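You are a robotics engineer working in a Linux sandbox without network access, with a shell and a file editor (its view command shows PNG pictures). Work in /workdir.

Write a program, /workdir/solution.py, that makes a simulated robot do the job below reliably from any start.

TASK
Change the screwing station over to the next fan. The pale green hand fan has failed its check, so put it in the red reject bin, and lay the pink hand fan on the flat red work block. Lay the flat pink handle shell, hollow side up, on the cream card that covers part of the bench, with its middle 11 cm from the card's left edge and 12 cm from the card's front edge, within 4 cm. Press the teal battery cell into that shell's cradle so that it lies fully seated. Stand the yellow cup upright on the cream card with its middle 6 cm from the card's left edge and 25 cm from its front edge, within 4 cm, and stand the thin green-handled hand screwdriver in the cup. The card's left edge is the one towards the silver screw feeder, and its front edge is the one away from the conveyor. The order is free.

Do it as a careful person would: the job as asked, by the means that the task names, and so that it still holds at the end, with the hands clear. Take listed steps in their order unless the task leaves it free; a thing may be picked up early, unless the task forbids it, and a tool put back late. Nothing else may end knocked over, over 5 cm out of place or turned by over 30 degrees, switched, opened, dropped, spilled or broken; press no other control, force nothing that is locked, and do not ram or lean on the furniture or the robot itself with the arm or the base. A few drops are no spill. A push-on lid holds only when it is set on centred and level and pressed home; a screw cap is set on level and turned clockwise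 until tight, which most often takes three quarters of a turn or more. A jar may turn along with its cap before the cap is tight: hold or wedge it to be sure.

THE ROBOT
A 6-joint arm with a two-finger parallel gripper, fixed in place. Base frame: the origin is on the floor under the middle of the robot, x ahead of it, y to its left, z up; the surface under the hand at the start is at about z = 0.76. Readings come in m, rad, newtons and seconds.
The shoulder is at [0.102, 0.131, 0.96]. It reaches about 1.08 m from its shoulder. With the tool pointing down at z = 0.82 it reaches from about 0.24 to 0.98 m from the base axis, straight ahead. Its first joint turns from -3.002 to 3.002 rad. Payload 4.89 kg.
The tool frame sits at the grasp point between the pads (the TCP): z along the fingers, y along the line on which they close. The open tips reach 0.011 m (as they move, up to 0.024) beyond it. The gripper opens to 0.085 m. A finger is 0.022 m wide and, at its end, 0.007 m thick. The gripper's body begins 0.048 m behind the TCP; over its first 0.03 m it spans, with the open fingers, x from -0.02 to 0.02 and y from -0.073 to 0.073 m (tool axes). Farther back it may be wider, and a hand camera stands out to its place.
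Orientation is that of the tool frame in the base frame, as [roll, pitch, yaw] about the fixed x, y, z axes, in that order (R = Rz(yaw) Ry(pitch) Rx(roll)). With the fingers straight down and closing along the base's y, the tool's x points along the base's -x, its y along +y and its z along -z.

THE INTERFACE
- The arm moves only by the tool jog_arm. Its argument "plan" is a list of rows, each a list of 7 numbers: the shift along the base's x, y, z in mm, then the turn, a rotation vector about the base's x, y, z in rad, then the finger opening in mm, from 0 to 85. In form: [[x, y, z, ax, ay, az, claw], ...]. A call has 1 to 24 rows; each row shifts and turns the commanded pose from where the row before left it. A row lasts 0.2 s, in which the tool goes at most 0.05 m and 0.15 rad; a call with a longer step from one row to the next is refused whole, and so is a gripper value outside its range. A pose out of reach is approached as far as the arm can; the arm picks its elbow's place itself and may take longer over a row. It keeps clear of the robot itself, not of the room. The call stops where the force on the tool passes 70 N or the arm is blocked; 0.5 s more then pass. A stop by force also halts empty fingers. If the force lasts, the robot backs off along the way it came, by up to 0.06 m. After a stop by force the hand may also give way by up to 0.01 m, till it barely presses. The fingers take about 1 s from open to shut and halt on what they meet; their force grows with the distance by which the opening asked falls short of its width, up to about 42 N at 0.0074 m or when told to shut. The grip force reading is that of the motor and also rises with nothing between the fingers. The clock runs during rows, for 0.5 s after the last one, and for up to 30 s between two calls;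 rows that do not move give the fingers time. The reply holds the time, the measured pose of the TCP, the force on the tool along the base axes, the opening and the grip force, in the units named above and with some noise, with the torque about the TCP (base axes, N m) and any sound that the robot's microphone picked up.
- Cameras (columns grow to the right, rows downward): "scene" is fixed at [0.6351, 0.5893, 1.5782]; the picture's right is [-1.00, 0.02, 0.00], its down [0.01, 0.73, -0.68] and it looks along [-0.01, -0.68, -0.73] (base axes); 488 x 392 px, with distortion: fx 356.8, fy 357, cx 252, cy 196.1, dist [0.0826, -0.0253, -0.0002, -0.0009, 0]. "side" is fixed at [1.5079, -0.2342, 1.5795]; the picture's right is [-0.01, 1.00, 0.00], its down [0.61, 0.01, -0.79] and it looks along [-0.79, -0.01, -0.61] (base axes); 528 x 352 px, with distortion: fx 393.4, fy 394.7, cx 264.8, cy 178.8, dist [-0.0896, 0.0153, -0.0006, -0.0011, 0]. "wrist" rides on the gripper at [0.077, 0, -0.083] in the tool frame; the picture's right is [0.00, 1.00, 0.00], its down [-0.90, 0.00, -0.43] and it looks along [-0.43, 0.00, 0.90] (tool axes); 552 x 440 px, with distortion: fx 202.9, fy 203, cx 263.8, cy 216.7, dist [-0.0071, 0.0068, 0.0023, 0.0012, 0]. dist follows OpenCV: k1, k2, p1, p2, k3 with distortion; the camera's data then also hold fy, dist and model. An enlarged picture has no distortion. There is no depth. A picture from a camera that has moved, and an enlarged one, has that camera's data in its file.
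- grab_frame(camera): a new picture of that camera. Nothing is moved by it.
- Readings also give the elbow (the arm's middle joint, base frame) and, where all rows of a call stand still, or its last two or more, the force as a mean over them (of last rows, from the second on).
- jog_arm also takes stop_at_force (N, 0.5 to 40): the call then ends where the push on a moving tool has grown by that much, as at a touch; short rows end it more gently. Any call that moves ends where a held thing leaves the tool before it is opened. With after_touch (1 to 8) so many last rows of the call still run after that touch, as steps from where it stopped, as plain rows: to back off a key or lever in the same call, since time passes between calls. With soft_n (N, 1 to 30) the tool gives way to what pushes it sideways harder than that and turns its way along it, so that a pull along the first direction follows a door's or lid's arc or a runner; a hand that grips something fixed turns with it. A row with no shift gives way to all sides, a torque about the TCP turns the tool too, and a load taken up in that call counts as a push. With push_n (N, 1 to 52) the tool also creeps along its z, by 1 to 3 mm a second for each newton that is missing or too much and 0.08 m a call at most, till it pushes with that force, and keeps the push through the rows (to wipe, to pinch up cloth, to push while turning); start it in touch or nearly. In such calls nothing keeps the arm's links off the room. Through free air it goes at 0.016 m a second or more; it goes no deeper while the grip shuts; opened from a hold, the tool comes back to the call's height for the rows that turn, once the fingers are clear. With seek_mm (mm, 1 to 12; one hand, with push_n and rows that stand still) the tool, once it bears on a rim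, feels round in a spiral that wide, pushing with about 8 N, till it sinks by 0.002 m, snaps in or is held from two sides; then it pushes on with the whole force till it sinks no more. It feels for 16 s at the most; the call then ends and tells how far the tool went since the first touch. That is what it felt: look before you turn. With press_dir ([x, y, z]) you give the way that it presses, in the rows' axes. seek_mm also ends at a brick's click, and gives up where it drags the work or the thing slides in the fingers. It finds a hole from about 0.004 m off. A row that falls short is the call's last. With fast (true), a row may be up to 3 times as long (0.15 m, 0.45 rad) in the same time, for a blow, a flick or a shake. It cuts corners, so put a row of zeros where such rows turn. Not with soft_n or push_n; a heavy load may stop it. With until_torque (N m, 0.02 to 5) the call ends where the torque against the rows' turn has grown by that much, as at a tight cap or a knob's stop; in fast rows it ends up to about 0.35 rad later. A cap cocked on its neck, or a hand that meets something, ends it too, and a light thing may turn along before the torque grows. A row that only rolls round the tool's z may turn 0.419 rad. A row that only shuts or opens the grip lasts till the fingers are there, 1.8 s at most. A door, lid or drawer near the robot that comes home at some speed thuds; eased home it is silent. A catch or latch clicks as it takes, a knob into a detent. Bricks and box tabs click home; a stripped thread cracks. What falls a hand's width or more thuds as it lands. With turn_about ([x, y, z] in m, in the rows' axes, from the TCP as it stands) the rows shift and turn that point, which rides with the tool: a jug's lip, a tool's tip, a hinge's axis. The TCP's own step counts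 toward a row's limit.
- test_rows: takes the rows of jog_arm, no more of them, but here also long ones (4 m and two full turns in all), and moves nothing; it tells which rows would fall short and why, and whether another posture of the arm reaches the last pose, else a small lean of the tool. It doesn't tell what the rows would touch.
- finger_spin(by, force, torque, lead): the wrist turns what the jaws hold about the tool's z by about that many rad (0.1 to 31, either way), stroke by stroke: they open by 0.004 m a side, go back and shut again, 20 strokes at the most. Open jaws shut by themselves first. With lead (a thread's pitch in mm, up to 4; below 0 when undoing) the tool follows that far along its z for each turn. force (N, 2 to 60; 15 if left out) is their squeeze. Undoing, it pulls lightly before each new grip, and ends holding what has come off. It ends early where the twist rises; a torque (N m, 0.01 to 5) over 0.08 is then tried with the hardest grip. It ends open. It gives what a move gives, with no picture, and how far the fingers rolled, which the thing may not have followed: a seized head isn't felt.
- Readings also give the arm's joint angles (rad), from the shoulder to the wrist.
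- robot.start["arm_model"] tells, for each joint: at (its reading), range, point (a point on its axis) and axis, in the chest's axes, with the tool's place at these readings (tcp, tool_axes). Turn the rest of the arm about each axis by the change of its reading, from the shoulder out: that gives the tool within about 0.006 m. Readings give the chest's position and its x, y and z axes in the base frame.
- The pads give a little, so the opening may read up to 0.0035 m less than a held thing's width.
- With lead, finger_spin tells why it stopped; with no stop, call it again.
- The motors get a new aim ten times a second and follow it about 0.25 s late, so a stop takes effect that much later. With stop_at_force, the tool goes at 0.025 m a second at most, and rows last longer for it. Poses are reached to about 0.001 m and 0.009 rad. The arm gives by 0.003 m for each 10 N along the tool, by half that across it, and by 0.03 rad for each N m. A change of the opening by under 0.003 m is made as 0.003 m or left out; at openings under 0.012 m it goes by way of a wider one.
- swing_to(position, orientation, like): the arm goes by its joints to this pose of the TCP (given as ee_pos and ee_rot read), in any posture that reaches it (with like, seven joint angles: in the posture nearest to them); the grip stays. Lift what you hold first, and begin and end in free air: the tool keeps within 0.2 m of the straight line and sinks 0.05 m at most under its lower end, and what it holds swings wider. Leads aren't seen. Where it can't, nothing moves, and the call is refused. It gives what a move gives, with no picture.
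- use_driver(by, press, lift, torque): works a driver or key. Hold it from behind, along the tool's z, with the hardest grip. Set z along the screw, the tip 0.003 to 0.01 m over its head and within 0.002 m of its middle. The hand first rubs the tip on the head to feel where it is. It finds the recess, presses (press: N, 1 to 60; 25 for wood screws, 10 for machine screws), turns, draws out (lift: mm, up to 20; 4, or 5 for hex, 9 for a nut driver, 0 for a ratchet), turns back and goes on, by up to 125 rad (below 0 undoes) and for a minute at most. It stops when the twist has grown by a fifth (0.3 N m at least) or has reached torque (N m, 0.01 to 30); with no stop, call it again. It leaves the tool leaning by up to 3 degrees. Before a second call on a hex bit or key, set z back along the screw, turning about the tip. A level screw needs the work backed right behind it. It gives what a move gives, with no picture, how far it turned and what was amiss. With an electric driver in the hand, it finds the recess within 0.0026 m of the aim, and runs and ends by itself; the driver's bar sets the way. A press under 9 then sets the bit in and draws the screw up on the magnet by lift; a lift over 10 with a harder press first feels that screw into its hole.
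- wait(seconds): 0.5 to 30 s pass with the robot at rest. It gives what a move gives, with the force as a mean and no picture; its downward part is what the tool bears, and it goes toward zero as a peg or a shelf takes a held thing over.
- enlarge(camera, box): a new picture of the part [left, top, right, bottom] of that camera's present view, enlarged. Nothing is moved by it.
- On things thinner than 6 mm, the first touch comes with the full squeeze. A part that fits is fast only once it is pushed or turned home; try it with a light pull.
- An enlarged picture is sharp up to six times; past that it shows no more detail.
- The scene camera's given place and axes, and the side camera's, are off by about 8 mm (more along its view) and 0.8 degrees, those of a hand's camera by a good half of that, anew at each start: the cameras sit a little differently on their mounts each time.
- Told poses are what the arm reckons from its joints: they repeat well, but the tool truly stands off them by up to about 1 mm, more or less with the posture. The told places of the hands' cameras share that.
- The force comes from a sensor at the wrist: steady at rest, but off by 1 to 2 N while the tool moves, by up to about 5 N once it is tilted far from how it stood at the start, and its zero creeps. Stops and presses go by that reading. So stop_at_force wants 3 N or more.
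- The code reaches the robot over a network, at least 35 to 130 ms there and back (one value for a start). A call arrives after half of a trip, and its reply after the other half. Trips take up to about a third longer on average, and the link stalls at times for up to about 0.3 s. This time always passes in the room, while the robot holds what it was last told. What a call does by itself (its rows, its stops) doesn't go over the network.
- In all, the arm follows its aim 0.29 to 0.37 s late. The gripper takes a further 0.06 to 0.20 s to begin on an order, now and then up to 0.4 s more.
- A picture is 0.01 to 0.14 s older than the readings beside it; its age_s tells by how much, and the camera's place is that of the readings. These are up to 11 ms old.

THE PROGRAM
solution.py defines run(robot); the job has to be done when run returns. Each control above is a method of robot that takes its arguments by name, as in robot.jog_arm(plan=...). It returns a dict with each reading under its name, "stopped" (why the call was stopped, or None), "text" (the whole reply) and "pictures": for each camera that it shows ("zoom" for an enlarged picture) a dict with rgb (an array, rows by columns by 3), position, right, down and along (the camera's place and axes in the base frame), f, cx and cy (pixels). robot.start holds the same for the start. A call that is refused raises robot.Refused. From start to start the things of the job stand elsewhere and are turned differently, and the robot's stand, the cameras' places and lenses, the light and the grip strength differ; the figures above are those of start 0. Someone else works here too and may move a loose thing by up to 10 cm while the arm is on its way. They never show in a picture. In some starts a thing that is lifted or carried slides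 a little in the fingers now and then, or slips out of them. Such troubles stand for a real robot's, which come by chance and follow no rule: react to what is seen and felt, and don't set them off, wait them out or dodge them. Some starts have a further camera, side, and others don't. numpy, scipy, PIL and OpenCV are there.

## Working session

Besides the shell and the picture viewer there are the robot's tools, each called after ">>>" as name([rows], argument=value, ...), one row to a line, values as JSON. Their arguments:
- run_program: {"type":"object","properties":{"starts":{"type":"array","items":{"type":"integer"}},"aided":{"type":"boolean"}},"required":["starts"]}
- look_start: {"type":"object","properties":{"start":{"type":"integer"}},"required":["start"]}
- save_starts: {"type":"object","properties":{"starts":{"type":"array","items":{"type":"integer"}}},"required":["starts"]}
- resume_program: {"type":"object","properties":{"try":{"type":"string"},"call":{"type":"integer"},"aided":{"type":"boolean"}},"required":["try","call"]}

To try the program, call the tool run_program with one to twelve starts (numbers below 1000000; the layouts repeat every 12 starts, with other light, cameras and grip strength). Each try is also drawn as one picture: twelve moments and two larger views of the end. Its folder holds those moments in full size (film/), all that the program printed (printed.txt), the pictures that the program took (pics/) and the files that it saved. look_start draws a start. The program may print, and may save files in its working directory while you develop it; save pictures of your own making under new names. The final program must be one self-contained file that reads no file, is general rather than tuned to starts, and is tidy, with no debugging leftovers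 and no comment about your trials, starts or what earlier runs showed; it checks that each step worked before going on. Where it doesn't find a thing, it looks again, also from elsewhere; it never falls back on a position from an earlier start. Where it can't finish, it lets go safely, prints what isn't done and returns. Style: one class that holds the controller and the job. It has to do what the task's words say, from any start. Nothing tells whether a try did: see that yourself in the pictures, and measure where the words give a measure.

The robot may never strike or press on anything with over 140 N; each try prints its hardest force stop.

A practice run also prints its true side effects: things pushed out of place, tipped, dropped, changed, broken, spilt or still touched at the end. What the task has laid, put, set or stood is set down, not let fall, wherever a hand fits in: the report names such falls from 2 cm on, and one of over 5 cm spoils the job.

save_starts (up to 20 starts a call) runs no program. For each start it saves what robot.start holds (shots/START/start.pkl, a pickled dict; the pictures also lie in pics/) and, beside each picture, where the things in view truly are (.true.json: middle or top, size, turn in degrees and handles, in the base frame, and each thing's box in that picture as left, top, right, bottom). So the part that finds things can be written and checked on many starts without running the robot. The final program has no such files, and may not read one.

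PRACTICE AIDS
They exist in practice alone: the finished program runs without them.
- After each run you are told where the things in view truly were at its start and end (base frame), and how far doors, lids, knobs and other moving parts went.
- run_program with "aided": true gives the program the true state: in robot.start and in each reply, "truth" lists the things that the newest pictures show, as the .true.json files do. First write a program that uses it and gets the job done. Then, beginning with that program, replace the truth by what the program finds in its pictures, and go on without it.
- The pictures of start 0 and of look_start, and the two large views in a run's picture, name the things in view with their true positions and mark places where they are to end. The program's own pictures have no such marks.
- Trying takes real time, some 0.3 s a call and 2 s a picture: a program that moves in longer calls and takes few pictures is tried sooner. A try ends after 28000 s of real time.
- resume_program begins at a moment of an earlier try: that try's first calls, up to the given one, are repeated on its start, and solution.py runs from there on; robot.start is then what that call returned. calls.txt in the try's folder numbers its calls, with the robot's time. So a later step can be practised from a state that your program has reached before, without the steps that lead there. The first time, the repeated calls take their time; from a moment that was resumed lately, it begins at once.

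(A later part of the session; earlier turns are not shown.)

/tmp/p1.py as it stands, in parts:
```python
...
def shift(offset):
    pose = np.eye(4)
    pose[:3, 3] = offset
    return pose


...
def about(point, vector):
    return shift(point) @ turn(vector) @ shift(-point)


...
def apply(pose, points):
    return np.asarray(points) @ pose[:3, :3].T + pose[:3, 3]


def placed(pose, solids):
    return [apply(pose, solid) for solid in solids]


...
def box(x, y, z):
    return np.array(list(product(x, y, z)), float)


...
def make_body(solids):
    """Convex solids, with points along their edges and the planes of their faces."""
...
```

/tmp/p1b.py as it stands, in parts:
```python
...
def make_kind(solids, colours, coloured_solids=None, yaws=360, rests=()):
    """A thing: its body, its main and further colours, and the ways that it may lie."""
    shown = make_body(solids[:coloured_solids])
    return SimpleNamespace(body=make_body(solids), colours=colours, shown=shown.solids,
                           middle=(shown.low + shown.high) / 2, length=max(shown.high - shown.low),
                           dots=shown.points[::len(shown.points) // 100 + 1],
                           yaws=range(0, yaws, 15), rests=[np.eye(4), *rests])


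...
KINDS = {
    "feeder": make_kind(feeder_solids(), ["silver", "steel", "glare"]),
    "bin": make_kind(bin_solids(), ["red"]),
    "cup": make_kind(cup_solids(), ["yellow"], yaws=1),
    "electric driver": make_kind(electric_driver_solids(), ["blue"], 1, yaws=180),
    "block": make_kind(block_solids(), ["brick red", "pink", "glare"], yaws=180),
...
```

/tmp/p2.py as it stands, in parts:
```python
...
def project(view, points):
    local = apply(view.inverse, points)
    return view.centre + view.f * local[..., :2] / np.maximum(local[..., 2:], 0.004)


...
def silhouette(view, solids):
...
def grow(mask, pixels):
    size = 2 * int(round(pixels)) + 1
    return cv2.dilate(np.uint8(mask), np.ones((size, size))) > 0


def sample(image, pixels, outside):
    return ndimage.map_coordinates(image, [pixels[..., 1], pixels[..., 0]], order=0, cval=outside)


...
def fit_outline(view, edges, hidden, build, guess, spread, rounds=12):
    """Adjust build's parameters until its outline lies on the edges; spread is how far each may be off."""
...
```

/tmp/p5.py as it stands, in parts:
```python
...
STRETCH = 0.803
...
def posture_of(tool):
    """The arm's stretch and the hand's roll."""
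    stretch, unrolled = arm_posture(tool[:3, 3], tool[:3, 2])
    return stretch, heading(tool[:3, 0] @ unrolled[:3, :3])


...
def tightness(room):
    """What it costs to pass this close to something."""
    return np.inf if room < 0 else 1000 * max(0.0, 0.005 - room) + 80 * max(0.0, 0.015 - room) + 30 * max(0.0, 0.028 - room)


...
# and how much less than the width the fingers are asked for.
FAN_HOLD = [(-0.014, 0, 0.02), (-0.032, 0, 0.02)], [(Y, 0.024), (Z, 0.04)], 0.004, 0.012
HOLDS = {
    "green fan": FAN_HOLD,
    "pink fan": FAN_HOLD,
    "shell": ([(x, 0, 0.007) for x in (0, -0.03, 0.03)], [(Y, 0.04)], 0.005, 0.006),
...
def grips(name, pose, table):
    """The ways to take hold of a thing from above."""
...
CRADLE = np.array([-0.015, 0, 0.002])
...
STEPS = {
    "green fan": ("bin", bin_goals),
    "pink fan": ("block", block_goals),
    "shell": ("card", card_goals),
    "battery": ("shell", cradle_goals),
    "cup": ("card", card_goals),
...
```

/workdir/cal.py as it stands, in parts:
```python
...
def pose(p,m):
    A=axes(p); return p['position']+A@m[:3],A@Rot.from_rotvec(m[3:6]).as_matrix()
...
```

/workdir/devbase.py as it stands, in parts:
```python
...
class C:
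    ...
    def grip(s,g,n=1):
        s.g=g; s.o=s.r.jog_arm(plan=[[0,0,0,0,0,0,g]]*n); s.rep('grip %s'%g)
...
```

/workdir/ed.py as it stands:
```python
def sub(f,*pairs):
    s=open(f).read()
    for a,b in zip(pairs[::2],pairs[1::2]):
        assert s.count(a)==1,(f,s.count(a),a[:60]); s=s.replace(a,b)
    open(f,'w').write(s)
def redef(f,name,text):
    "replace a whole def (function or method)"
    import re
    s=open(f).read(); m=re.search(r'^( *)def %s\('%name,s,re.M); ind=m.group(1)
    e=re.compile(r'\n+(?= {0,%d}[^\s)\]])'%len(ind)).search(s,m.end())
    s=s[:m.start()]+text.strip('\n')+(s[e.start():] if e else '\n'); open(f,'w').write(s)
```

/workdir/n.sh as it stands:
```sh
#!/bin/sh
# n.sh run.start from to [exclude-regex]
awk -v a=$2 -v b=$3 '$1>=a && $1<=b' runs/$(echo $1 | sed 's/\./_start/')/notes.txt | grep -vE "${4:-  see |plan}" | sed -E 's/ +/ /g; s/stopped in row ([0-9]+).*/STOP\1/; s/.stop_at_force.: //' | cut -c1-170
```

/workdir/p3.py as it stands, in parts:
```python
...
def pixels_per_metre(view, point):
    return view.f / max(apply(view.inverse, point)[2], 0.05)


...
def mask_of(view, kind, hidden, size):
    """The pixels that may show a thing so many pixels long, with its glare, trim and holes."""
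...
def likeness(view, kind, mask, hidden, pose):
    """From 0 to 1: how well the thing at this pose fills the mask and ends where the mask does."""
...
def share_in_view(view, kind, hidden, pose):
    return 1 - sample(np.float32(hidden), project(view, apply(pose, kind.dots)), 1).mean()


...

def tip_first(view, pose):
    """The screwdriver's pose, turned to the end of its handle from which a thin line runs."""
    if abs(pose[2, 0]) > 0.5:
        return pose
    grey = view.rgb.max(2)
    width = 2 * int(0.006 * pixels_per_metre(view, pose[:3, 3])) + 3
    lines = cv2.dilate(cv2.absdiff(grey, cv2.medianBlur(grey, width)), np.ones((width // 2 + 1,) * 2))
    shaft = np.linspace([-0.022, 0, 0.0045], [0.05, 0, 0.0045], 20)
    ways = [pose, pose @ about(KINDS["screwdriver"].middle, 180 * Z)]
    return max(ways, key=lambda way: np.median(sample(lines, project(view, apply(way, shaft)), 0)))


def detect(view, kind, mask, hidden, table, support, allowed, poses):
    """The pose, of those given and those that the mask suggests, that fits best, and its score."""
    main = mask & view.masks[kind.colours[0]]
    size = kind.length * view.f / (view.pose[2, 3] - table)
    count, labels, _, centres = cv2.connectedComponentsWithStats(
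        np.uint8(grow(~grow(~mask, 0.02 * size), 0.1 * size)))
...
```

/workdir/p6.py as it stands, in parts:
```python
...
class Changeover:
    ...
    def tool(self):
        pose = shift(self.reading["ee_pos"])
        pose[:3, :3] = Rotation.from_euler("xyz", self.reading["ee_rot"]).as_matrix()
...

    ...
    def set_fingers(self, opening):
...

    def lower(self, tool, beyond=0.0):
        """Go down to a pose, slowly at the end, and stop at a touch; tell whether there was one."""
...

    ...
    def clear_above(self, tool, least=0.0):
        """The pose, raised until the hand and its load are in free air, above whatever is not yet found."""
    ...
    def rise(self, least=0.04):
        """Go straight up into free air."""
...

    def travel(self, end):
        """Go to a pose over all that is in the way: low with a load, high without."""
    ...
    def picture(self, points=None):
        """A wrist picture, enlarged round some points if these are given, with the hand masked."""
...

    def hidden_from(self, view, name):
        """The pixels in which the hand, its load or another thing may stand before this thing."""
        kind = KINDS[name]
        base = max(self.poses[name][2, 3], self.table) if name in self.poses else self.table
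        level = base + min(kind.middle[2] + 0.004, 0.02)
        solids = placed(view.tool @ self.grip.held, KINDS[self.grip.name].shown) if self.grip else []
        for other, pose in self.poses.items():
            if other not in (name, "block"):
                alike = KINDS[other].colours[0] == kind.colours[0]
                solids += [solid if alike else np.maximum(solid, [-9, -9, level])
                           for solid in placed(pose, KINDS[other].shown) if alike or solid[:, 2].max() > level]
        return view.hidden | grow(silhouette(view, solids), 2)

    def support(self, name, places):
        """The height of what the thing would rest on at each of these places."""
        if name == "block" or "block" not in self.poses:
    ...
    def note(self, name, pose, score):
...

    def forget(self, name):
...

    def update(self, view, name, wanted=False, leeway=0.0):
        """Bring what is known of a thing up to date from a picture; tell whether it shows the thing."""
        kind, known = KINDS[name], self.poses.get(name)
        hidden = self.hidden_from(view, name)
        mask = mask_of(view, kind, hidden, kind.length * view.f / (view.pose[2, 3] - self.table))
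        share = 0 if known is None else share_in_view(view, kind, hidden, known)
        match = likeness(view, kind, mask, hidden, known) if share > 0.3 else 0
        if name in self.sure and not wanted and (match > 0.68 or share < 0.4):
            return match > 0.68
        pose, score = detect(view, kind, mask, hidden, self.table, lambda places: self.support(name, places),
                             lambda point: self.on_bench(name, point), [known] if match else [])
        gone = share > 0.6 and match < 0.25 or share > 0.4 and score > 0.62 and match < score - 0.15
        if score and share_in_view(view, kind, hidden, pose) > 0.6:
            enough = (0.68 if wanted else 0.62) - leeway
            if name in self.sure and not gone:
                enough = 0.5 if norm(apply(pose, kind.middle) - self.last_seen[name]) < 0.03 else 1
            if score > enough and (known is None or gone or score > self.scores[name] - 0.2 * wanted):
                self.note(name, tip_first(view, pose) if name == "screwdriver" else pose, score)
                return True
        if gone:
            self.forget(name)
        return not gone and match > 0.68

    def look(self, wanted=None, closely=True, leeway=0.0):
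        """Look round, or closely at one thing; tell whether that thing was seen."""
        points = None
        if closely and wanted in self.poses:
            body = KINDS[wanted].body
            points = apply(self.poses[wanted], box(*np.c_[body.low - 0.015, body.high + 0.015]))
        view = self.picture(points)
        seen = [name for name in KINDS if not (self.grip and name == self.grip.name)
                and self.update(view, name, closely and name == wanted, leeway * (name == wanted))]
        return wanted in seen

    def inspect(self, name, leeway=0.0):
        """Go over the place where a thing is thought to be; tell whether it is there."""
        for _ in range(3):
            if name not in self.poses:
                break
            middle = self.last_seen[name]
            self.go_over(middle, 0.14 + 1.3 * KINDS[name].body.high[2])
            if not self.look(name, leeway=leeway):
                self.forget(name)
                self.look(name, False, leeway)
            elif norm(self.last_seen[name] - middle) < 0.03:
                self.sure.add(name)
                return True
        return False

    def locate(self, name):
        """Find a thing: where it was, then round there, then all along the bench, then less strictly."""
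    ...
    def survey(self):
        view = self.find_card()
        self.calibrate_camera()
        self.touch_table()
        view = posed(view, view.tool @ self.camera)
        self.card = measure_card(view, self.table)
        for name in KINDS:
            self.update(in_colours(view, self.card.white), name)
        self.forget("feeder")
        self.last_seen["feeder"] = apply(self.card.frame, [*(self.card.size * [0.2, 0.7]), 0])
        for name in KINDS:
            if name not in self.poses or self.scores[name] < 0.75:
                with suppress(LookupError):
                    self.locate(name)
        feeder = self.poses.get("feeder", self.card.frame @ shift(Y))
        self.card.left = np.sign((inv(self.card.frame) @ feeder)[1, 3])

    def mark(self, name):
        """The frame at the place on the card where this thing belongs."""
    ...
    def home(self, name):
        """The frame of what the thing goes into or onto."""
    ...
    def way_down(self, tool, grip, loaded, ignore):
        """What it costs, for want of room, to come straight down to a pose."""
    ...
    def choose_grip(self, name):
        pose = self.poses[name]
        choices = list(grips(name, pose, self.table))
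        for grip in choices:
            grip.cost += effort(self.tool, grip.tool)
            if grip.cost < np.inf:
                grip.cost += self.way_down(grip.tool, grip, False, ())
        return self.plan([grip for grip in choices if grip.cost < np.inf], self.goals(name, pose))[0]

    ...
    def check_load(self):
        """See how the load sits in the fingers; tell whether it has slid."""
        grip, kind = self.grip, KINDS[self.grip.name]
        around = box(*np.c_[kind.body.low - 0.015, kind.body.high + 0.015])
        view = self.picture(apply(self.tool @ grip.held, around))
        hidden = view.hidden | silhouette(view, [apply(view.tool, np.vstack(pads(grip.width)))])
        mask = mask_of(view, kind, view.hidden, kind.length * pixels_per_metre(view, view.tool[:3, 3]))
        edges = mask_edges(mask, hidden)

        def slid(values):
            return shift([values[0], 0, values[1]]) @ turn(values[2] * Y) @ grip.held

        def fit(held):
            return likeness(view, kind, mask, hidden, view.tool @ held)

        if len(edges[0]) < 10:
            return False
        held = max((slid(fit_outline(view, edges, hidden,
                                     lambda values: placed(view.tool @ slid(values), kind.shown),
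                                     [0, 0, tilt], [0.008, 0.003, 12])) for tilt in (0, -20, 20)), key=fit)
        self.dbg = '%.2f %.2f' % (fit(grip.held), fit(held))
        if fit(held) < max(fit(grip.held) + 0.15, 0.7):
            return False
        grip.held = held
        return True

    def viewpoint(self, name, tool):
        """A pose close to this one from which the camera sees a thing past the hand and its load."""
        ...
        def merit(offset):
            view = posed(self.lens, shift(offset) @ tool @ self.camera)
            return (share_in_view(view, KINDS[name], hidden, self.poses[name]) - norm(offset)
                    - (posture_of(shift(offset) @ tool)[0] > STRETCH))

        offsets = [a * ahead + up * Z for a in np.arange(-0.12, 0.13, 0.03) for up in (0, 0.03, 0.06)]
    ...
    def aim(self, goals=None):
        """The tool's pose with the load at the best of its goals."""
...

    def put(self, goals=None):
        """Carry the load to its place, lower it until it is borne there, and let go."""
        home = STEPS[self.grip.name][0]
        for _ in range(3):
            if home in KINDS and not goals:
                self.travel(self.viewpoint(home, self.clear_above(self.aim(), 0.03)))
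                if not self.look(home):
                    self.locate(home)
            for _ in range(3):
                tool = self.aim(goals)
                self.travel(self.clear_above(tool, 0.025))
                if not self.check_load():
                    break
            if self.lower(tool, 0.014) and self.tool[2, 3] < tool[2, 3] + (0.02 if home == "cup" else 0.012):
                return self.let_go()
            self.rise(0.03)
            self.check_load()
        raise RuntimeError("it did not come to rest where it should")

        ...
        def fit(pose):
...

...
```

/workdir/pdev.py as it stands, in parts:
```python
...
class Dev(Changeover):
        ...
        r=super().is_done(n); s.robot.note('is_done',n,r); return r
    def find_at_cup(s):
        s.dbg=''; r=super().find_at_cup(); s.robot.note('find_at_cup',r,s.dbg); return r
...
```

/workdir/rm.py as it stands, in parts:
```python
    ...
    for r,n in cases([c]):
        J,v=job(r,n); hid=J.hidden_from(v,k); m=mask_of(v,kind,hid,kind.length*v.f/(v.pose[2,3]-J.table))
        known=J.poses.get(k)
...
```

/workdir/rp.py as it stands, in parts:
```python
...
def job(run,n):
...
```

View /workdir/v/a.png

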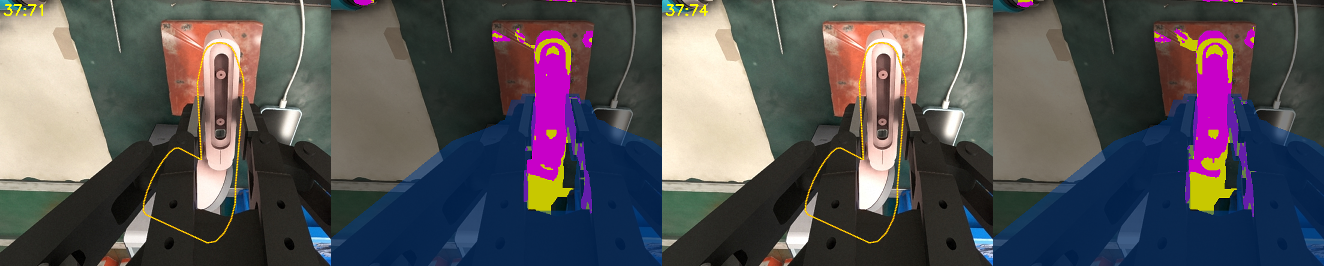

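```bash
cd /workdir && export OMP_NUM_THREADS=1 && cat > /tmp/e.py <<'EOF'
import sys; sys.path.insert(0,'/workdir')
from ed import *
redef('p3.py','tip_first','''
def tip_first(view, pose):
    """The screwdriver's pose, turned to the end of its handle from which a thin line runs."""
    if abs(pose[2, 0]) > 0.5:
        return pose
    grey = view.rgb.max(2)
    width = 2 * int(0.006 * pixels_per_metre(view, pose[:3, 3])) + 3
    lines = cv2.dilate(cv2.absdiff(grey, cv2.medianBlur(grey, width)), np.ones((width // 2 + 1,) * 2))
    lines = np.where(view.hidden, -1.0, lines)

    def contrast(way):
        shaft = apply(way, np.linspace([-0.022, 0, 0.0045], [0.05, 0, 0.0045], 20))
        values = sample(lines, project(view, shaft), -1)
        return np.median([15, 15, *values[values >= 0]])

    return max(pose, pose @ about(KINDS["screwdriver"].middle, 180 * Z), key=contrast)
''')
sub('p6.py','''[0, 0, tilt], [0.008, 0.003, 12]))''','''[0, 0, tilt], [0.008, 0.008, 12]))''',
"self.dbg = '%.2f %.2f' % (fit(grip.held), fit(held))","self.dbg = '%.2f %.2f' % (fit(grip.held), fit(held)); self.dbg2 = held")
EOF
python3 /tmp/e.py; cat > tl.py <<'EOF'
from rp import *
import glob,re
from multiprocessing import Pool
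def one(d):
    r=d[5:]; out=[]; H=None
    for l in open(d+'/notes.txt'):
        if ' held ' in l: H=np.array(re.findall(r'\[([^\]]*)\]',l)[1].split(),float)
        m=re.match(r'\s*(\d+) .* load ',l)
        if m:
            n=int(m[1]); J,v=job(r,n); g=J.grip; h=g.held; J.dbg='';J.dbg2=h; res=J.check_load(); k=KINDS[g.name]
            c={'green fan':(0,0,.02),'pink fan':(0,0,.02),'shell':(0,0,.006),'battery':(0,0,.009),'cup':(0,0,.05),'screwdriver':(0,0,.0045)}[g.name]
            d_=J.dbg2@inv(h); e0=1000*apply(h,c)-H; e1=1000*apply(J.dbg2,c)-H
            out.append((g.name,'%s:%d %s old %.0f %.0f new %.0f %.0f rot %.0f %s'%(r[9:],n,J.dbg,e0[0],e0[2],e1[0],e1[2],np.degrees(np.arctan2(d_[0,2],d_[0,0])),'*'*res)))
    return out
R=sum(Pool(2).map(one,sorted(glob.glob('runs/%s_start*'%sys.argv[1]))),[])
for k in STEPS: print(k,' | '.join(t for n,t in R if n==k))
EOF
python3 tl.py 008
```

```text
multiprocessing.pool.RemoteTraceback: 
"""
Traceback (most recent call last):
  File "/workdir/tl.py", line 7, in one
    if ' held ' in l: H=np.array(re.findall(r'\[([^\]]*)\]',l)[1].split(),float)
                        ~~~~~~~~^^^^^^^^^^^^^^^^^^^^^^^^^^^^^^^^^^^^^^^^^^^^^^^^
ValueError: could not convert string to float: '0.0,'
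"""

The above exception was the direct cause of the following exception:

Traceback (most recent call last):
  File "/workdir/tl.py", line 15, in <module>
    R=sum(Pool(2).map(one,sorted(glob.glob('runs/%s_start*'%sys.argv[1]))),[])
          ~~~~~~~~~~~^^^^^^^^^^^^^^^^^^^^^^^^^^^^^^^^^^^^^^^^^^^^^^^^^^^^^
ValueError: could not convert string to float: '0.0,'
```

```bash
cd /workdir && export OMP_NUM_THREADS=1 && sed -i "s/if ' held ' in l:/if '    held ' in l:/" tl.py && python3 tl.py 008
```

```text
green fan 36:39 0.91 0.97 old -1 0 new -0 4 rot -2  | 37:53 0.88 0.95 old -3 -0 new -2 5 rot -2  | 38:38 0.84 0.88 old -2 -1 new -1 4 rot -2  | 39:39 0.89 0.96 old -2 -1 new -0 2 rot -3  | 40:37 0.87 0.97 old -3 -0 new 0 4 rot -3  | 41:38 0.89 0.94 old 1 -0 new 4 -8 rot -7  | 42:51 0.94 0.95 old -3 -1 new -1 -5 rot -7  | 43:51 0.85 0.91 old 0 -1 new 0 4 rot -2  | 44:126 0.80 0.97 old -2 -3 new -1 3 rot -8 * | 44:128 0.97 0.98 old -1 2 new -0 2 rot -0  | 44:312 0.50 0.92 old 1 -8 new 2 1 rot -28 * | 44:314 0.84 0.85 old 3 0 new 2 1 rot 1  | 45:48 0.77 0.97 old -0 -5 new 1 1 rot -13 * | 45:50 0.98 0.98 old 0 2 new 0 3 rot 0  | 46:45 0.90 0.93 old 0 -0 new 1 -4 rot -2  | 47:47 0.84 0.97 old -1 -3 new 2 1 rot -7 
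pink fan 36:57 0.91 0.93 old 0 1 new -1 -0 rot 15  | 37:71 0.74 0.88 old -9 -20 new -3 -2 rot 2  | 37:74 0.72 0.85 old -8 -19 new -2 -2 rot 2  | 37:78 0.74 0.87 old -8 -19 new -3 -2 rot 2  | 37:81 0.74 0.88 old -8 -20 new -3 -2 rot 2  | 37:85 0.74 0.89 old -9 -19 new -3 -2 rot 2  | 37:88 0.74 0.87 old -8 -19 new -2 -1 rot 2  | 37:91 0.76 0.94 old -9 -19 new -3 -1 rot 3 * | 37:94 0.77 0.95 old -9 -19 new -4 -2 rot 3 * | 37:96 0.77 0.95 old -8 -19 new -4 -2 rot 3 * | 37:99 0.77 0.96 old -9 -19 new -4 -1 rot 2 * | 37:101 0.78 0.90 old -9 -19 new -3 -2 rot 3  | 37:104 0.77 0.95 old -8 -20 new -3 -1 rot 2 * | 37:120 0.79 0.82 old -6 3 new -3 -1 rot 0  | 38:58 0.89 0.90 old -5 3 new -3 0 rot 0  | 39:58 0.84 0.86 old 1 1 new -1 2 rot 3  | 40:56 0.91 0.92 old -1 1 new -1 0 rot 17  | 41:58 0.91 0.97 old 2 1 new -0 3 rot 17  | 42:70 0.89 0.91 old -2 -1 new -1 3 rot 0  | 43:72 0.91 0.93 old 1 -0 new -1 3 rot 3  | 45:83 0.88 0.91 old -2 -2 new -1 3 rot 4  | 46:64 0.94 0.95 old -0 0 new -0 -1 rot 6  | 47:67 0.86 0.88 old -1 -1 new -1 -2 rot 10 
shell 36:73 0.93 0.97 old 0 -1 new -1 3 rot -2  | 37:136 0.88 0.95 old -3 -2 new -3 5 rot -2  | 38:74 0.89 0.97 old -1 -2 new -2 2 rot 1  | 39:74 0.93 0.98 old 2 -1 new -0 3 rot -3  | 40:72 0.91 0.97 old -1 -1 new -0 2 rot -1  | 41:74 0.93 0.97 old 2 1 new 0 2 rot 1  | 42:98 0.90 0.95 old -1 -3 new -1 2 rot -1  | 43:88 0.93 0.97 old 2 -2 new 0 0 rot 1  | 45:99 0.92 0.96 old -0 -2 new -0 2 rot -0  | 46:80 0.83 0.96 old 0 -6 new 0 -0 rot -0  | 47:83 0.91 0.96 old -2 -1 new -2 2 rot -1 
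battery 36:91 0.93 0.99 old 2 -3 new -2 6 rot -1  | 37:154 0.66 0.73 old -1 -1 new -2 -1 rot 9  | 38:92 0.87 0.92 old -1 -1 new -1 1 rot 11  | 39:92 0.95 0.99 old 0 -1 new -2 5 rot 1  | 40:90 0.80 0.84 old 1 -0 new -1 5 rot 2  | 41:107 0.69 0.78 old 2 0 new -3 6 rot -3  | 42:116 0.93 0.98 old -1 -1 new -4 7 rot -3  | 43:106 0.95 0.99 old -0 -1 new -3 5 rot 0  | 44:172 0.99 1.00 old 0 -0 new 0 -1 rot -0  | 45:117 0.81 0.84 old -0 -0 new -2 6 rot 2  | 46:98 0.95 0.99 old 0 -1 new -3 6 rot 4  | 47:101 0.94 0.99 old -0 -4 new -4 6 rot 4 
cup 36:117 0.97 1.00 old 1 -0 new -1 1 rot -1  | 37:181 0.92 0.98 old 0 -0 new -2 2 rot -2  | 38:115 0.96 0.99 old 0 -0 new -2 2 rot -0  | 39:115 0.96 1.00 old -1 -0 new -0 1 rot -1  | 40:113 0.93 1.00 old -1 -1 new -1 1 rot -1  | 41:130 0.95 1.00 old 2 -1 new -1 2 rot -1  | 42:140 0.96 1.00 old -1 -1 new -2 1 rot -1  | 43:130 0.98 0.98 old 1 0 new -0 1 rot -0  | 44:212 0.93 0.99 old -1 -2 new -1 0 rot -2  | 45:142 0.95 1.00 old -1 -0 new -1 2 rot -1  | 46:122 0.99 0.99 old 0 -0 new -0 3 rot -1  | 47:124 0.96 1.00 old 0 -1 new -1 1 rot -1 
screwdriver 36:140 0.58 0.60 old 0 -1 new 5 18 rot 18  | 37:200 0.67 0.70 old -1 -1 new -0 15 rot 12  | 38:138 0.57 0.61 old -0 -1 new 1 19 rot 15  | 40:136 0.37 0.48 old -2 -1 new 19 17 rot 23  | 41:153 0.41 0.52 old 1 -1 new 18 31 rot 24  | 43:153 0.62 0.67 old 0 -1 new -2 22 rot 13  | 44:235 0.69 0.75 old 0 -3 new -3 7 rot 2  | 45:165 0.51 0.56 old -1 -2 new -4 5 rot -3  | 46:145 0.40 0.28 old -0 -0 new 4 14 rot 21  | 47:157 0.83 0.91 old -2 -1 new -8 9 rot 4 
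```

```bash
cd /workdir && for s in 36 37 38 40 41 43 44 45 46 47; do echo == $s; f=runs/008_start$s/notes.txt; grep "plan screwdriver" $f | sed -n '2p;$p' | sed -E 's/ +/ /g' | cut -c1-190; n=$(grep "load screwdriver" $f | tail -1 | awk '{print $1}'); ./n.sh 008.$s $((n+1)) $((n+1)) "  see |plan|held|truth|let_go"; done; ./n.sh 008.36 124 146 "  see |plan|held"
```

```text
== 36
126 238.9 plan screwdriver grip (0.6424 -0.2010 0.7853 y134.4 p-0 t180) 1.3 put (0.7852 -0.5172 0.8960 y-4.7 p-67 t113) thing (0.7864 -0.5174 0.8346 y175.3 p67 t67) 0.1s
137 267.1 plan screwdriver grip (0.7546 -0.5089 1.0296 y135.0 p2 t178) 1.3 put (0.7853 -0.5170 0.8960 y-4.5 p-67 t113) thing (0.7865 -0.5172 0.8346 y175.5 p67 t67) 0.0s
141 284.3 jog 21 {4.5} [0.7849, -0.517, 0.8958] F [-1.6, -0.9, -0.8] g 0.0 0.01 38.4 STOP14
== 37
190 379.7 plan screwdriver grip (0.6442 -0.2010 0.7857 y134.3 p-0 t180) 1.3 put (0.7896 -0.5121 0.8961 y-0.7 p-67 t113) thing (0.7908 -0.5122 0.8347 y179.3 p67 t67) 0.1s
198 399.5 plan screwdriver grip (0.7589 -0.5119 1.0467 y-0.4 p-67 t113) 1.3 put (0.7896 -0.5121 0.8961 y-0.7 p-67 t113) thing (0.7908 -0.5122 0.8347 y179.3 p67 t67) 0.0s
201 409.5 jog 21 {4.5} [0.7893, -0.5122, 0.8949] F [4.3, -3.4, -1.3] g 0.0 0.0101 36.6 STOP15
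== 38
124 257.0 plan screwdriver grip (0.6796 -0.2353 0.7856 y134.1 p-0 t180) 1.3 put (0.8245 -0.5463 0.8960 y-1.3 p-67 t113) thing (0.8257 -0.5464 0.8346 y178.7 p67 t67) 0.1s
135 286.3 plan screwdriver grip (0.7755 -0.5250 1.0286 y135.5 p7 t173) 1.3 put (0.8245 -0.5469 0.8960 y-2.2 p-67 t113) thing (0.8258 -0.5469 0.8346 y177.8 p67 t67) 0.0s
139 303.4 jog 21 {4.5} [0.824, -0.5469, 0.8955] F [0.6, -1.6, 3.6] g 0.0 0.0099 35.7 STOP14
== 40
122 254.3 plan screwdriver grip (0.6428 -0.2015 0.7852 y134.0 p-0 t180) 1.3 put (0.7884 -0.5236 0.8956 y-18.0 p-67 t113) thing (0.7896 -0.5240 0.8342 y162.0 p67 t67) 0.1s
133 284.0 plan screwdriver grip (0.7562 -0.5083 1.0303 y134.9 p3 t177) 1.3 put (0.7887 -0.5234 0.8956 y-17.6 p-67 t113) thing (0.7899 -0.5237 0.8342 y162.4 p67 t67) 0.0s
137 301.8 jog 21 {4.5} [0.7887, -0.5233, 0.894] F [0.5, 2.2, 2.2] g 0.0 0.01 38.7 STOP15
== 41
139 288.5 plan screwdriver grip (0.6404 -0.2015 0.7852 y134.2 p-0 t180) 1.3 put (0.7798 -0.5204 0.8961 y-14.7 p-67 t113) thing (0.7810 -0.5209 0.8348 y165.3 p67 t67) 0.1s
150 318.4 plan screwdriver grip (0.7525 -0.5096 1.0298 y134.7 p2 t178) 1.3 put (0.7796 -0.5203 0.8961 y-14.2 p-67 t113) thing (0.7808 -0.5208 0.8348 y165.8 p67 t67) 0.0s
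154 336.1 jog 21 {4.5} [0.7796, -0.52, 0.8962] F [2.8, 4.3, 1.0] g 0.0 0.0101 28.7 STOP14
== 43
139 276.1 plan screwdriver grip (0.6071 -0.1655 0.7855 y133.8 p-0 t180) 1.3 put (0.7519 -0.4794 0.8962 y-5.7 p-67 t113) thing (0.7531 -0.4796 0.8348 y174.3 p67 t67) 0.1s
150 305.1 plan screwdriver grip (0.7307 -0.4765 1.0303 y135.0 p0 t180) 1.3 put (0.7517 -0.4797 0.8962 y-6.8 p-67 t113) thing (0.7529 -0.4800 0.8348 y173.2 p67 t67) 0.0s
154 322.2 jog 21 {4.5} [0.752, -0.4794, 0.8964] F [2.6, 1.1, 1.7] g 0.0 0.0099 31.6 STOP13
== 44
221 507.4 plan screwdriver grip (0.6076 -0.1657 0.7858 y134.2 p-0 t180) 1.3 put (0.7562 -0.4795 0.8975 y-1.0 p-67 t113) thing (0.7572 -0.4799 0.8362 y179.0 p67 t67) 0.1s
232 537.7 plan screwdriver grip (0.7350 -0.4784 1.0307 y135.4 p0 t180) 1.3 put (0.7564 -0.4791 0.8962 y0.7 p-67 t113) thing (0.7577 -0.4790 0.8348 y-179.3 p67 t67) 0.0s
236 555.8 jog 21 {4.5} [0.7558, -0.4784, 0.8971] F [-2.5, 1.1, 2.4] g 0.0 0.009 20.6 STOP12
== 45
151 291.5 plan screwdriver grip (0.6066 -0.1677 0.7858 y133.6 p-0 t180) 1.3 put (0.7483 -0.4840 0.8971 y-5.2 p-67 t113) thing (0.7495 -0.4843 0.8357 y174.8 p67 t67) 0.1s
162 320.7 plan screwdriver grip (0.7275 -0.4815 1.0306 y134.6 p-0 t180) 1.3 put (0.7482 -0.4836 0.8971 y-4.8 p-67 t113) thing (0.7494 -0.4839 0.8357 y175.2 p67 t67) 0.0s
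166 338.4 jog 21 {4.5} [0.7476, -0.4834, 0.8953] F [1.4, 1.8, -2.6] g 0.0 0.0088 31.6 STOP15
== 46
131 263.9 plan screwdriver grip (0.6419 -0.2726 0.7855 y133.9 p-0 t180) 1.3 put (0.7824 -0.5958 0.8959 y-19.7 p-67 t113) thing (0.7836 -0.5962 0.8345 y160.3 p67 t67) 0.1s
142 294.1 plan screwdriver grip (0.7379 -0.5672 1.0285 y131.5 p7 t173) 1.3 put (0.7827 -0.5958 0.8959 y-19.3 p-67 t113) thing (0.7839 -0.5962 0.8345 y160.7 p67 t67) 0.0s
146 311.5 jog 21 {4.5} [0.7823, -0.5956, 0.8968] F [-0.2, -0.5, 3.0] g 0.0 0.0088 23.7 STOP13
== 47
133 283.6 plan screwdriver grip (0.6768 -0.1674 0.7857 y134.2 p-0 t180) 1.4 put (0.8243 -0.4850 0.8961 y-4.7 p-67 t113) thing (0.8255 -0.4851 0.8347 y175.3 p67 t67) 0.1s
155 333.2 plan screwdriver grip (0.7137 -0.4418 1.0162 y154.4 p67 t113) 1.8 put (0.8229 -0.4932 0.8961 y152.2 p67 t113) thing (0.8240 -0.4938 0.8347 y152.2 p67 t67) 0.0s
158 342.9 jog 21 {4.5} [0.8226, -0.4933, 0.898] F [0.2, -2.6, 2.2] g 0.0 0.0101 37.0 STOP12
124 236.4 SEE screwdriver True (0.6809 -0.2413 0.7602 y-46.0 p-0 t0) 0.91 d108.5
124 236.4 is_done screwdriver False
124 236.4 pick screwdriver
125 238.9 jog 6 [0.6421, -0.2013, 0.8556] F [-0.2, 1.1, -0.1] g 85.0 0.0852 0.0 
126 238.9 SEE screwdriver True (0.6816 -0.2410 0.7602 y-45.6 p-0 t0) 0.90 d0.7
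127 242.2 jog 5 [0.642, -0.2012, 0.8155] F [-0.7, 0.9, 0.3] g 24.0 0.0236 0.1 
128 243.0 jog 1 [0.6419, -0.2012, 0.8151] F [-0.6, 1.1, 0.0] g 24.0 0.0236 0.2 
129 245.1 jog 7 {4.5} [0.6427, -0.2005, 0.7852] F [0.0, 2.3, 0.3] g 24.0 0.0236 0.0 
130 246.5 jog 1 [0.6426, -0.2005, 0.7853] F [0.0, 1.8, -0.3] g 0.0 0.01 38.9 
130 246.5 truth screwdriver [0.682, -0.241, 0.764] -136.0 90 
131 248.0 jog 4 [0.6427, -0.2004, 0.8154] F [-0.1, 1.0, -0.9] g 0.0 0.01 39.2 
131 248.0 put
132 253.6 jog 24 [0.6991, -0.4118, 1.0015] F [-0.9, 0.6, -1.2] g 0.0 0.01 39.1 
133 257.2 jog 15 [0.7257, -0.5122, 1.0764] F [-2.2, 0.1, -1.2] g 0.0 0.01 38.6 
134 257.2 SEE cup False (0.7641 -0.5156 0.7605 y-45.0 p-0 t0) 0.98 kept
134 257.2 locate cup
135 263.0 jog 24 [0.7441, -0.5103, 1.0481] F [0.4, 0.9, -0.3] g 0.0 0.01 39.0 
136 267.1 jog 17 [0.7546, -0.5089, 1.0296] F [-0.3, 1.1, -0.3] g 0.0 0.01 38.8 
137 267.1 SEE cup True (0.7641 -0.5155 0.7605 y-44.8 p-0 t0) 0.98 d0.1
138 273.0 jog 24 [0.7734, -0.5134, 1.019] F [-0.5, 0.5, -0.1] g 0.0 0.01 38.6 
139 277.2 jog 18 [0.7854, -0.5164, 1.0114] F [-1.7, -0.3, -1.0] g 0.0 0.01 38.9 
140 277.2 load screwdriver False [0. 0. 0.] 0.0 0.54 0.56
141 284.3 jog 21 {4.5} [0.7849, -0.517, 0.8958] F [-1.6, -0.9, -0.8] g 0.0 0.01 38.4 STOP14
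141 284.3 let_go
142 285.5 jog 1 [0.7849, -0.517, 0.8958] F [-1.7, -0.9, -1.2] g 24.0 0.0244 0.0 
143 287.2 jog 5 [0.7852, -0.5168, 0.9357] F [-1.0, 0.3, -1.3] g 24.0 0.0244 0.0 
144 292.7 jog 24 [0.7904, -0.4775, 0.9963] F [-0.5, 1.1, -0.2] g 85.0 0.0852 0.0 
145 296.9 jog 18 [0.7935, -0.452, 1.0306] F [-0.3, 1.5, 0.1] g 85.0 0.0852 0.0 
```

```bash
cd /workdir && export OMP_NUM_THREADS=1 && python3 rm.py cup=008.36:134,140 cup=008.40:130,136
```

```text
008_start36 134 cup (0.7676 -0.5116 0.7602 y5.9 p-0 t0) 0.48 known (0.7641 -0.5156 0.7605 y-45.0 p-0 t0) [194. 182. 169.]
008_start36 140 cup (0.7651 -0.5160 0.7605 y-40.6 p-0 t0) 0.47 known (0.7641 -0.5155 0.7605 y-44.8 p-0 t0) [194. 182. 169.]
008_start40 130 cup (0.7657 -0.5133 0.7601 y-8.4 p-0 t0) 0.49 known (0.7683 -0.5171 0.7601 y2.0 p-0 t0) [202. 199. 185.]
008_start40 136 cup (0.7660 -0.5143 0.7601 y4.4 p-0 t0) 0.52 known (0.7685 -0.5169 0.7601 y2.4 p-0 t0) [202. 199. 185.]
```

View /workdir/v/a.png

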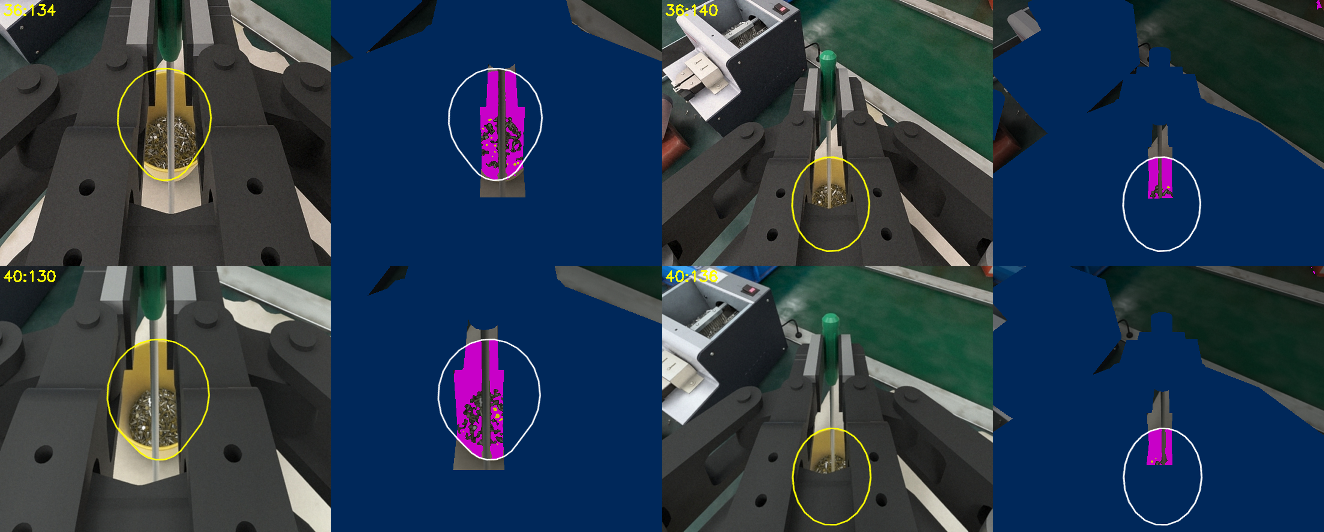

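```bash
cd /workdir && export OMP_NUM_THREADS=1 && cat > /tmp/e.py <<'EOF'
import sys; sys.path.insert(0,'/workdir')
from ed import *
sub('p1b.py','''    shown = make_body(solids[:coloured_solids])
    return SimpleNamespace(body=make_body(solids), colours=colours, shown=shown.solids,
                           middle=(shown.low + shown.high) / 2, length=max(shown.high - shown.low),
''','''    body, shown = make_body(solids), make_body(solids[:coloured_solids])
    return SimpleNamespace(body=body, colours=colours, shown=shown.solids,
                           middle=(shown.low + shown.high) / 2, length=max(shown.high - shown.low),
                           around=box(*np.c_[body.low - 0.015, body.high + 0.015]),
''')
sub('p5.py','''FAN_HOLD = [(-0.014, 0, 0.02), (-0.032, 0, 0.02)], [(Y, 0.024), (Z, 0.04)], 0.004, 0.012
HOLDS = {
    "green fan": FAN_HOLD,
    "pink fan": FAN_HOLD,''','''FAN_HANDLE = [(-0.014, 0, 0.02), (-0.032, 0, 0.02)], [(Y, 0.024), (Z, 0.04)]
HOLDS = {
    "green fan": (*FAN_HANDLE, 0.004, 0.012),
    "pink fan": (*FAN_HANDLE, 0.011, 0.012),''',
'''    return np.inf if room < 0 else 1000 * max(0.0, 0.005 - room) + 80 * max(0.0, 0.015 - room) + 30 * max(0.0, 0.028 - room)''',
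'''    return np.inf if room < 0 else np.interp(room, (0, 0.005, 0.015, 0.028), (7, 1.5, 0.4, 0))''')
sub('p6.py','''        kind, known = KINDS[name], self.poses.get(name)
        hidden = self.hidden_from(view, name)
        mask = mask_of(view, kind, hidden, kind.length * view.f / (view.pose[2, 3] - self.table))
''','''        kind, known = KINDS[name], self.poses.get(name)
        mask, hidden = self.pixels_of(view, name)
''',
'''    def hidden_from(self, view, name):
        """The pixels in which the hand, its load or another thing may stand before this thing."""''',
'''    def pixels_of(self, view, name):
        """The pixels that may show a thing, and those in which something may stand before it."""''',
'''                solids += [solid if alike else np.maximum(solid, [-9, -9, level])
                           for solid in placed(pose, KINDS[other].shown) if alike or solid[:, 2].max() > level]
        return view.hidden | grow(silhouette(view, solids), 2)
''','''                solids += [solid if alike else np.maximum(solid, [-9, -9, level])
                           for solid in placed(pose, KINDS[other].shown)
                           if alike or solid[:, 2].max() > level]
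        hidden = view.hidden | grow(silhouette(view, solids), 2)
        return mask_of(view, kind, hidden, kind.length * view.f / (view.pose[2, 3] - self.table)), hidden
''',
'''        points = None
        if closely and wanted in self.poses:
            body = KINDS[wanted].body
            points = apply(self.poses[wanted], box(*np.c_[body.low - 0.015, body.high + 0.015]))
        view = self.picture(points)
''','''        enlarged = closely and wanted in self.poses
        view = self.picture(apply(self.poses[wanted], KINDS[wanted].around) if enlarged else None)
''',
'''    def inspect(self, name, leeway=0.0):''','''    def still_there(self, name):
        """Tell whether the little that shows of a thing past the hand is where it should be."""
        if name not in self.poses:
            return False
        kind, pose = KINDS[name], self.poses[name]
        view = self.picture(apply(pose, kind.around))
        mask, hidden = self.pixels_of(view, name)
        showing = silhouette(view, placed(pose, kind.shown)) & ~hidden
        return showing.sum() < 1000 or likeness(view, kind, mask, hidden, pose) > 0.55

    def inspect(self, name, leeway=0.0):''',
'''        around = box(*np.c_[kind.body.low - 0.015, kind.body.high + 0.015])
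        view = self.picture(apply(self.tool @ grip.held, around))''','''        view = self.picture(apply(self.tool @ grip.held, kind.around))''',
'''        held = max((slid(fit_outline(view, edges, hidden,
                                     lambda values: placed(view.tool @ slid(values), kind.shown),
                                     [0, 0, tilt], [0.008, 0.008, 12])) for tilt in (0, -20, 20)), key=fit)
''','''        spread = [0.008, 0.2 * kind.body.high[2], 12]
        held = max((slid(fit_outline(view, edges, hidden,
                                     lambda values: placed(view.tool @ slid(values), kind.shown),
                                     [0, 0, tilt], spread)) for tilt in (0, -20, 20)), key=fit)
''',
'fit(grip.held) + 0.15, 0.7)','fit(grip.held) + 0.11, 0.78)',
'''            return (share_in_view(view, KINDS[name], hidden, self.poses[name]) - norm(offset)
                    - (posture_of(shift(offset) @ tool)[0] > STRETCH))
''','''            share = share_in_view(view, KINDS[name], hidden, self.poses[name])
            return max(share, 0.5) - norm(offset) - (posture_of(shift(offset) @ tool)[0] > STRETCH)
''',
'''        for _ in range(3):
            if home in KINDS and not goals:
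                self.travel(self.viewpoint(home, self.clear_above(self.aim(), 0.03)))
                if not self.look(home):
''','''        for slack in (0.012, 0.02, 0.028):
            if home in KINDS and not goals:
                self.travel(self.viewpoint(home, self.clear_above(self.aim(), 0.03)))
                if not (self.look(home) or self.still_there(home)):
''',
'''tool[2, 3] + (0.02 if home == "cup" else 0.012):''','''tool[2, 3] + slack:''',
'''                grip.cost += self.way_down(grip.tool, grip, False, ())
''','''                grip.cost += self.way_down(grip.tool, grip, False, ["shell"] * cradled)
''',
'''        choices = list(grips(name, pose, self.table))
''','''        cradled = name == "battery" and norm(pose[:2, 3] - apply(self.home(name), CRADLE)[:2]) < 0.025
        choices = list(grips(name, pose, self.table))
''',
'''        self.locate(name)
        pose = inv(self.poses.get(STEPS[name][0], home)) @ self.poses[name]
''','''        self.locate(name)
        if name == "battery" and norm((self.poses[name] - home)[:2, 3]) < 0.06:
            self.look("shell")
        pose = inv(self.poses.get(STEPS[name][0], home)) @ self.poses[name]
''')
redef('p6.py','pick','''
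    def approach(self, name):
        """Bring the fingers to just above a thing, with an eye on it; return the grip to take."""
        grip = self.choose_grip(name)
        for _ in range(5):
            self.travel(self.clear_above(grip.tool, 0.07))
            if not self.look(name):
                self.locate(name)
            before, grip = grip, self.choose_grip(name)
            if norm((grip.origin - before.origin)[:3, 3]) < 0.008:
                self.opening = grip.wide
                self.travel(self.clear_above(grip.tool, 0.03))
                self.set_fingers(grip.wide)
                if self.still_there(name):
                    return grip
                self.locate(name)
                grip = self.choose_grip(name)
        raise RuntimeError("it is not under the fingers when they come close")

    def pick(self, name):
        """Take hold of a thing and lift it. For a thin one the tips go right down to the bench."""
        grip = self.approach(name)
        self.lower(grip.tool, 0.003 * (grip.width < 0.012))
        if self.tool[2, 3] > grip.tool[2, 3] + 0.003:
            raise RuntimeError("the fingers met something on their way down")
        self.set_fingers(grip.shut)
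        if abs(self.reading["grip_width"] - grip.width) > 0.004:
            self.set_fingers(grip.wide)
            raise RuntimeError("the fingers did not close on it as they should")
        self.grip = grip
        self.forget(name)
        self.rise(0.03)
''')
sub('pdev.py','''    def find_at_cup(s):''','''    def still_there(s,n):
        r=super().still_there(n); s.robot.note('  still',n,r); return r
    def find_at_cup(s):''')
sub('rm.py',"hid=J.hidden_from(v,k); m=mask_of(v,kind,hid,kind.length*v.f/(v.pose[2,3]-J.table))","m,hid=J.pixels_of(v,k)")
EOF
python3 /tmp/e.py; ./build.sh dev; (python3 fake.py 0 & python3 fake.py 2; wait); grep -E "still|TROUBLE|is_done" o0.txt | tr -s ' ' | tr '\n' '|'; ./n.sh 008.36 84 112 "  see |plan|held"
```

```text
, in pick
    grip = self.approach(name)
  File "/workdir/devsol.py", line 1076, in approach
    grip = self.choose_grip(name)
  File "/workdir/devsol.py", line 1071, in choose_grip
    grip.cost += self.way_down(grip.tool, grip, False, ["shell"] * cradled)
                                                       ~~~~~~~~~~^~~~~~~~~
TypeError: can't multiply sequence by non-int of type 'numpy.bool'

2  84   97.0 end cpu 18 [' 24   28.6 table 0.76 marks (0.6721 -0.4876 0.7600 y-45.0 p-0 t0) (0.7994 -0.5442 0.7600 y-45.0 p-0 t0) [0.43133515 0.57982761]']
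, in pick
    grip = self.approach(name)
  File "/workdir/devsol.py", line 1076, in approach
    grip = self.choose_grip(name)
  File "/workdir/devsol.py", line 1071, in choose_grip
    grip.cost += self.way_down(grip.tool, grip, False, ["shell"] * cradled)
                                                       ~~~~~~~~~~^~~~~~~~~
TypeError: can't multiply sequence by non-int of type 'numpy.bool'

0  79   87.4 end cpu 20 [' 22   28.4 table 0.76 marks (0.6371 -0.4526 0.7600 y-45.0 p-0 t0) (0.7644 -0.5092 0.7600 y-45.0 p-0 t0) [0.43133515 0.57982761]']
 24 31.6 is_done green fan False| 29 36.4 still green fan True| 41 50.0 is_done green fan True| 43 54.8 is_done pink fan False| 48 57.4 still pink fan True| 60 70.0 is_done pink fan True| 62 72.8 is_done shell False| 67 74.8 still shell True| 77 85.0 is_done shell True| 79 87.4 is_done battery False| 84 166.2 jog 1 [0.6001, -0.1934, 0.8184] F [-0.2, 1.6, 0.0] g 32.0 0.0316 0.0 
 85 168.2 jog 7 {4.5} [0.6001, -0.1932, 0.7885] F [0.5, 1.4, -0.2] g 32.0 0.0316 0.1 
 86 169.7 jog 1 [0.6, -0.1932, 0.7886] F [0.3, 1.1, -0.1] g 8.0 0.0176 35.1 
 87 171.4 jog 5 [0.6002, -0.193, 0.8285] F [0.0, 2.0, -1.3] g 8.0 0.0176 35.0 
 87 171.4 put
 88 175.9 jog 19 [0.691, -0.51, 0.8599] F [-0.6, 1.6, -0.9] g 8.0 0.0176 35.1 
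 89 175.9 SEE shell True (0.6388 -0.4586 0.7602 y-45.0 p-0 t0) 0.94 d1.5
 90 178.5 jog 8 [0.6283, -0.4486, 0.8282] F [0.3, 1.2, -0.4] g 8.0 0.0176 35.2 
 91 178.5 load battery False [0. 0. 0.] 0.0 0.89 0.95
 92 181.8 jog 21 {4.5} [0.6286, -0.4479, 0.7933] F [-0.1, 2.2, 0.2] g 8.0 0.0176 34.9 STOP11
 92 181.8 let_go
 93 183.0 jog 1 [0.6286, -0.4479, 0.7937] F [0.2, 2.0, 0.4] g 32.0 0.0324 0.1 
 93 183.0 truth shell [0.635, -0.461, 0.766] -45.0 0 
 93 183.0 truth battery [0.625, -0.452, 0.771] 45.0 90 
 94 184.7 jog 5 [0.6281, -0.4476, 0.8333] F [0.3, 1.2, -0.8] g 32.0 0.0324 0.0 
 94 184.7 locate battery
 95 186.5 jog 6 [0.6287, -0.4479, 0.9233] F [0.0, 1.6, -0.5] g 85.0 0.0852 0.0 
 96 186.5 SEE battery True (0.6272 -0.4529 0.7602 y135.2 p-0 t0) 0.87 d7.3
 96 186.5 is_done battery False
 96 186.5 pick battery
 96 186.5 TROUBLE there is no clear way to bring it there
 97 188.6 jog 5 [0.6283, -0.4478, 0.9631] F [0.0, 1.4, -0.5] g 85.0 0.0852 0.0 
 97 188.6 locate battery
 98 190.2 jog 5 [0.6278, -0.4535, 0.9238] F [0.2, 0.9, -0.7] g 85.0 0.0852 0.0 
 99 190.2 SEE battery True (0.6275 -0.4532 0.7602 y135.2 p-0 t0) 0.88 d0.4
 99 190.2 is_done battery False
 99 190.2 pick battery
 99 190.2 TROUBLE there is no clear way to bring it there
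100 192.3 jog 5 [0.6276, -0.453, 0.9639] F [-0.1, 1.2, -0.8] g 85.0 0.0852 0.0 
100 192.3 locate battery
101 194.0 jog 5 [0.6276, -0.4533, 0.924] F [0.5, 1.6, 0.2] g 85.0 0.0852 0.2 
102 194.0 SEE battery True (0.6273 -0.4529 0.7602 y135.2 p-0 t0) 0.88 d0.4
102 194.0 is_done battery False
102 194.0 pick battery
102 194.0 TROUBLE there is no clear way to bring it there
103 196.1 jog 5 [0.6273, -0.4532, 0.964] F [0.2, 0.5, -0.2] g 85.0 0.0852 0.1 
103 196.1 locate battery
104 197.7 jog 5 [0.6276, -0.4535, 0.9232] F [0.1, 1.0, 0.1] g 85.0 0.0852 0.1 
105 197.7 SEE battery True (0.6272 -0.4531 0.7602 y135.1 p-0 t0) 0.88 d0.2
105 197.7 is_done battery False
105 197.7 locate cup
106 202.2 jog 17 [0.6791, -0.0286, 1.0308] F [-0.4, 0.9, -0.9] g 85.0 0.0852 0.0 
107 202.2 SEE cup True (0.6780 -0.0312 0.7602 y-1.9 p-0 t0) 0.97 d2.1
107 202.2 is_done cup False
107 202.2 pick cup
108 206.3 jog 7 [0.6784, -0.0316, 0.92] F [0.1, 1.8, 0.3] g 85.0 0.0852 0.1 
109 206.3 SEE cup True (0.6781 -0.0310 0.7602 y-4.0 p-0 t0) 0.98 d0.2
110 210.4 jog 4 [0.6778, -0.0314, 0.9004] F [0.7, 2.0, 0.3] g 85.0 0.0852 0.0 
111 211.2 jog 1 [0.6778, -0.0315, 0.9008] F [0.4, 1.9, 0.5] g 85.0 0.0852 0.0 
112 214.1 jog 7 {4.5} [0.678, -0.0307, 0.8501] F [0.3, 0.9, 0.1] g 85.0 0.0852 0.1 
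```

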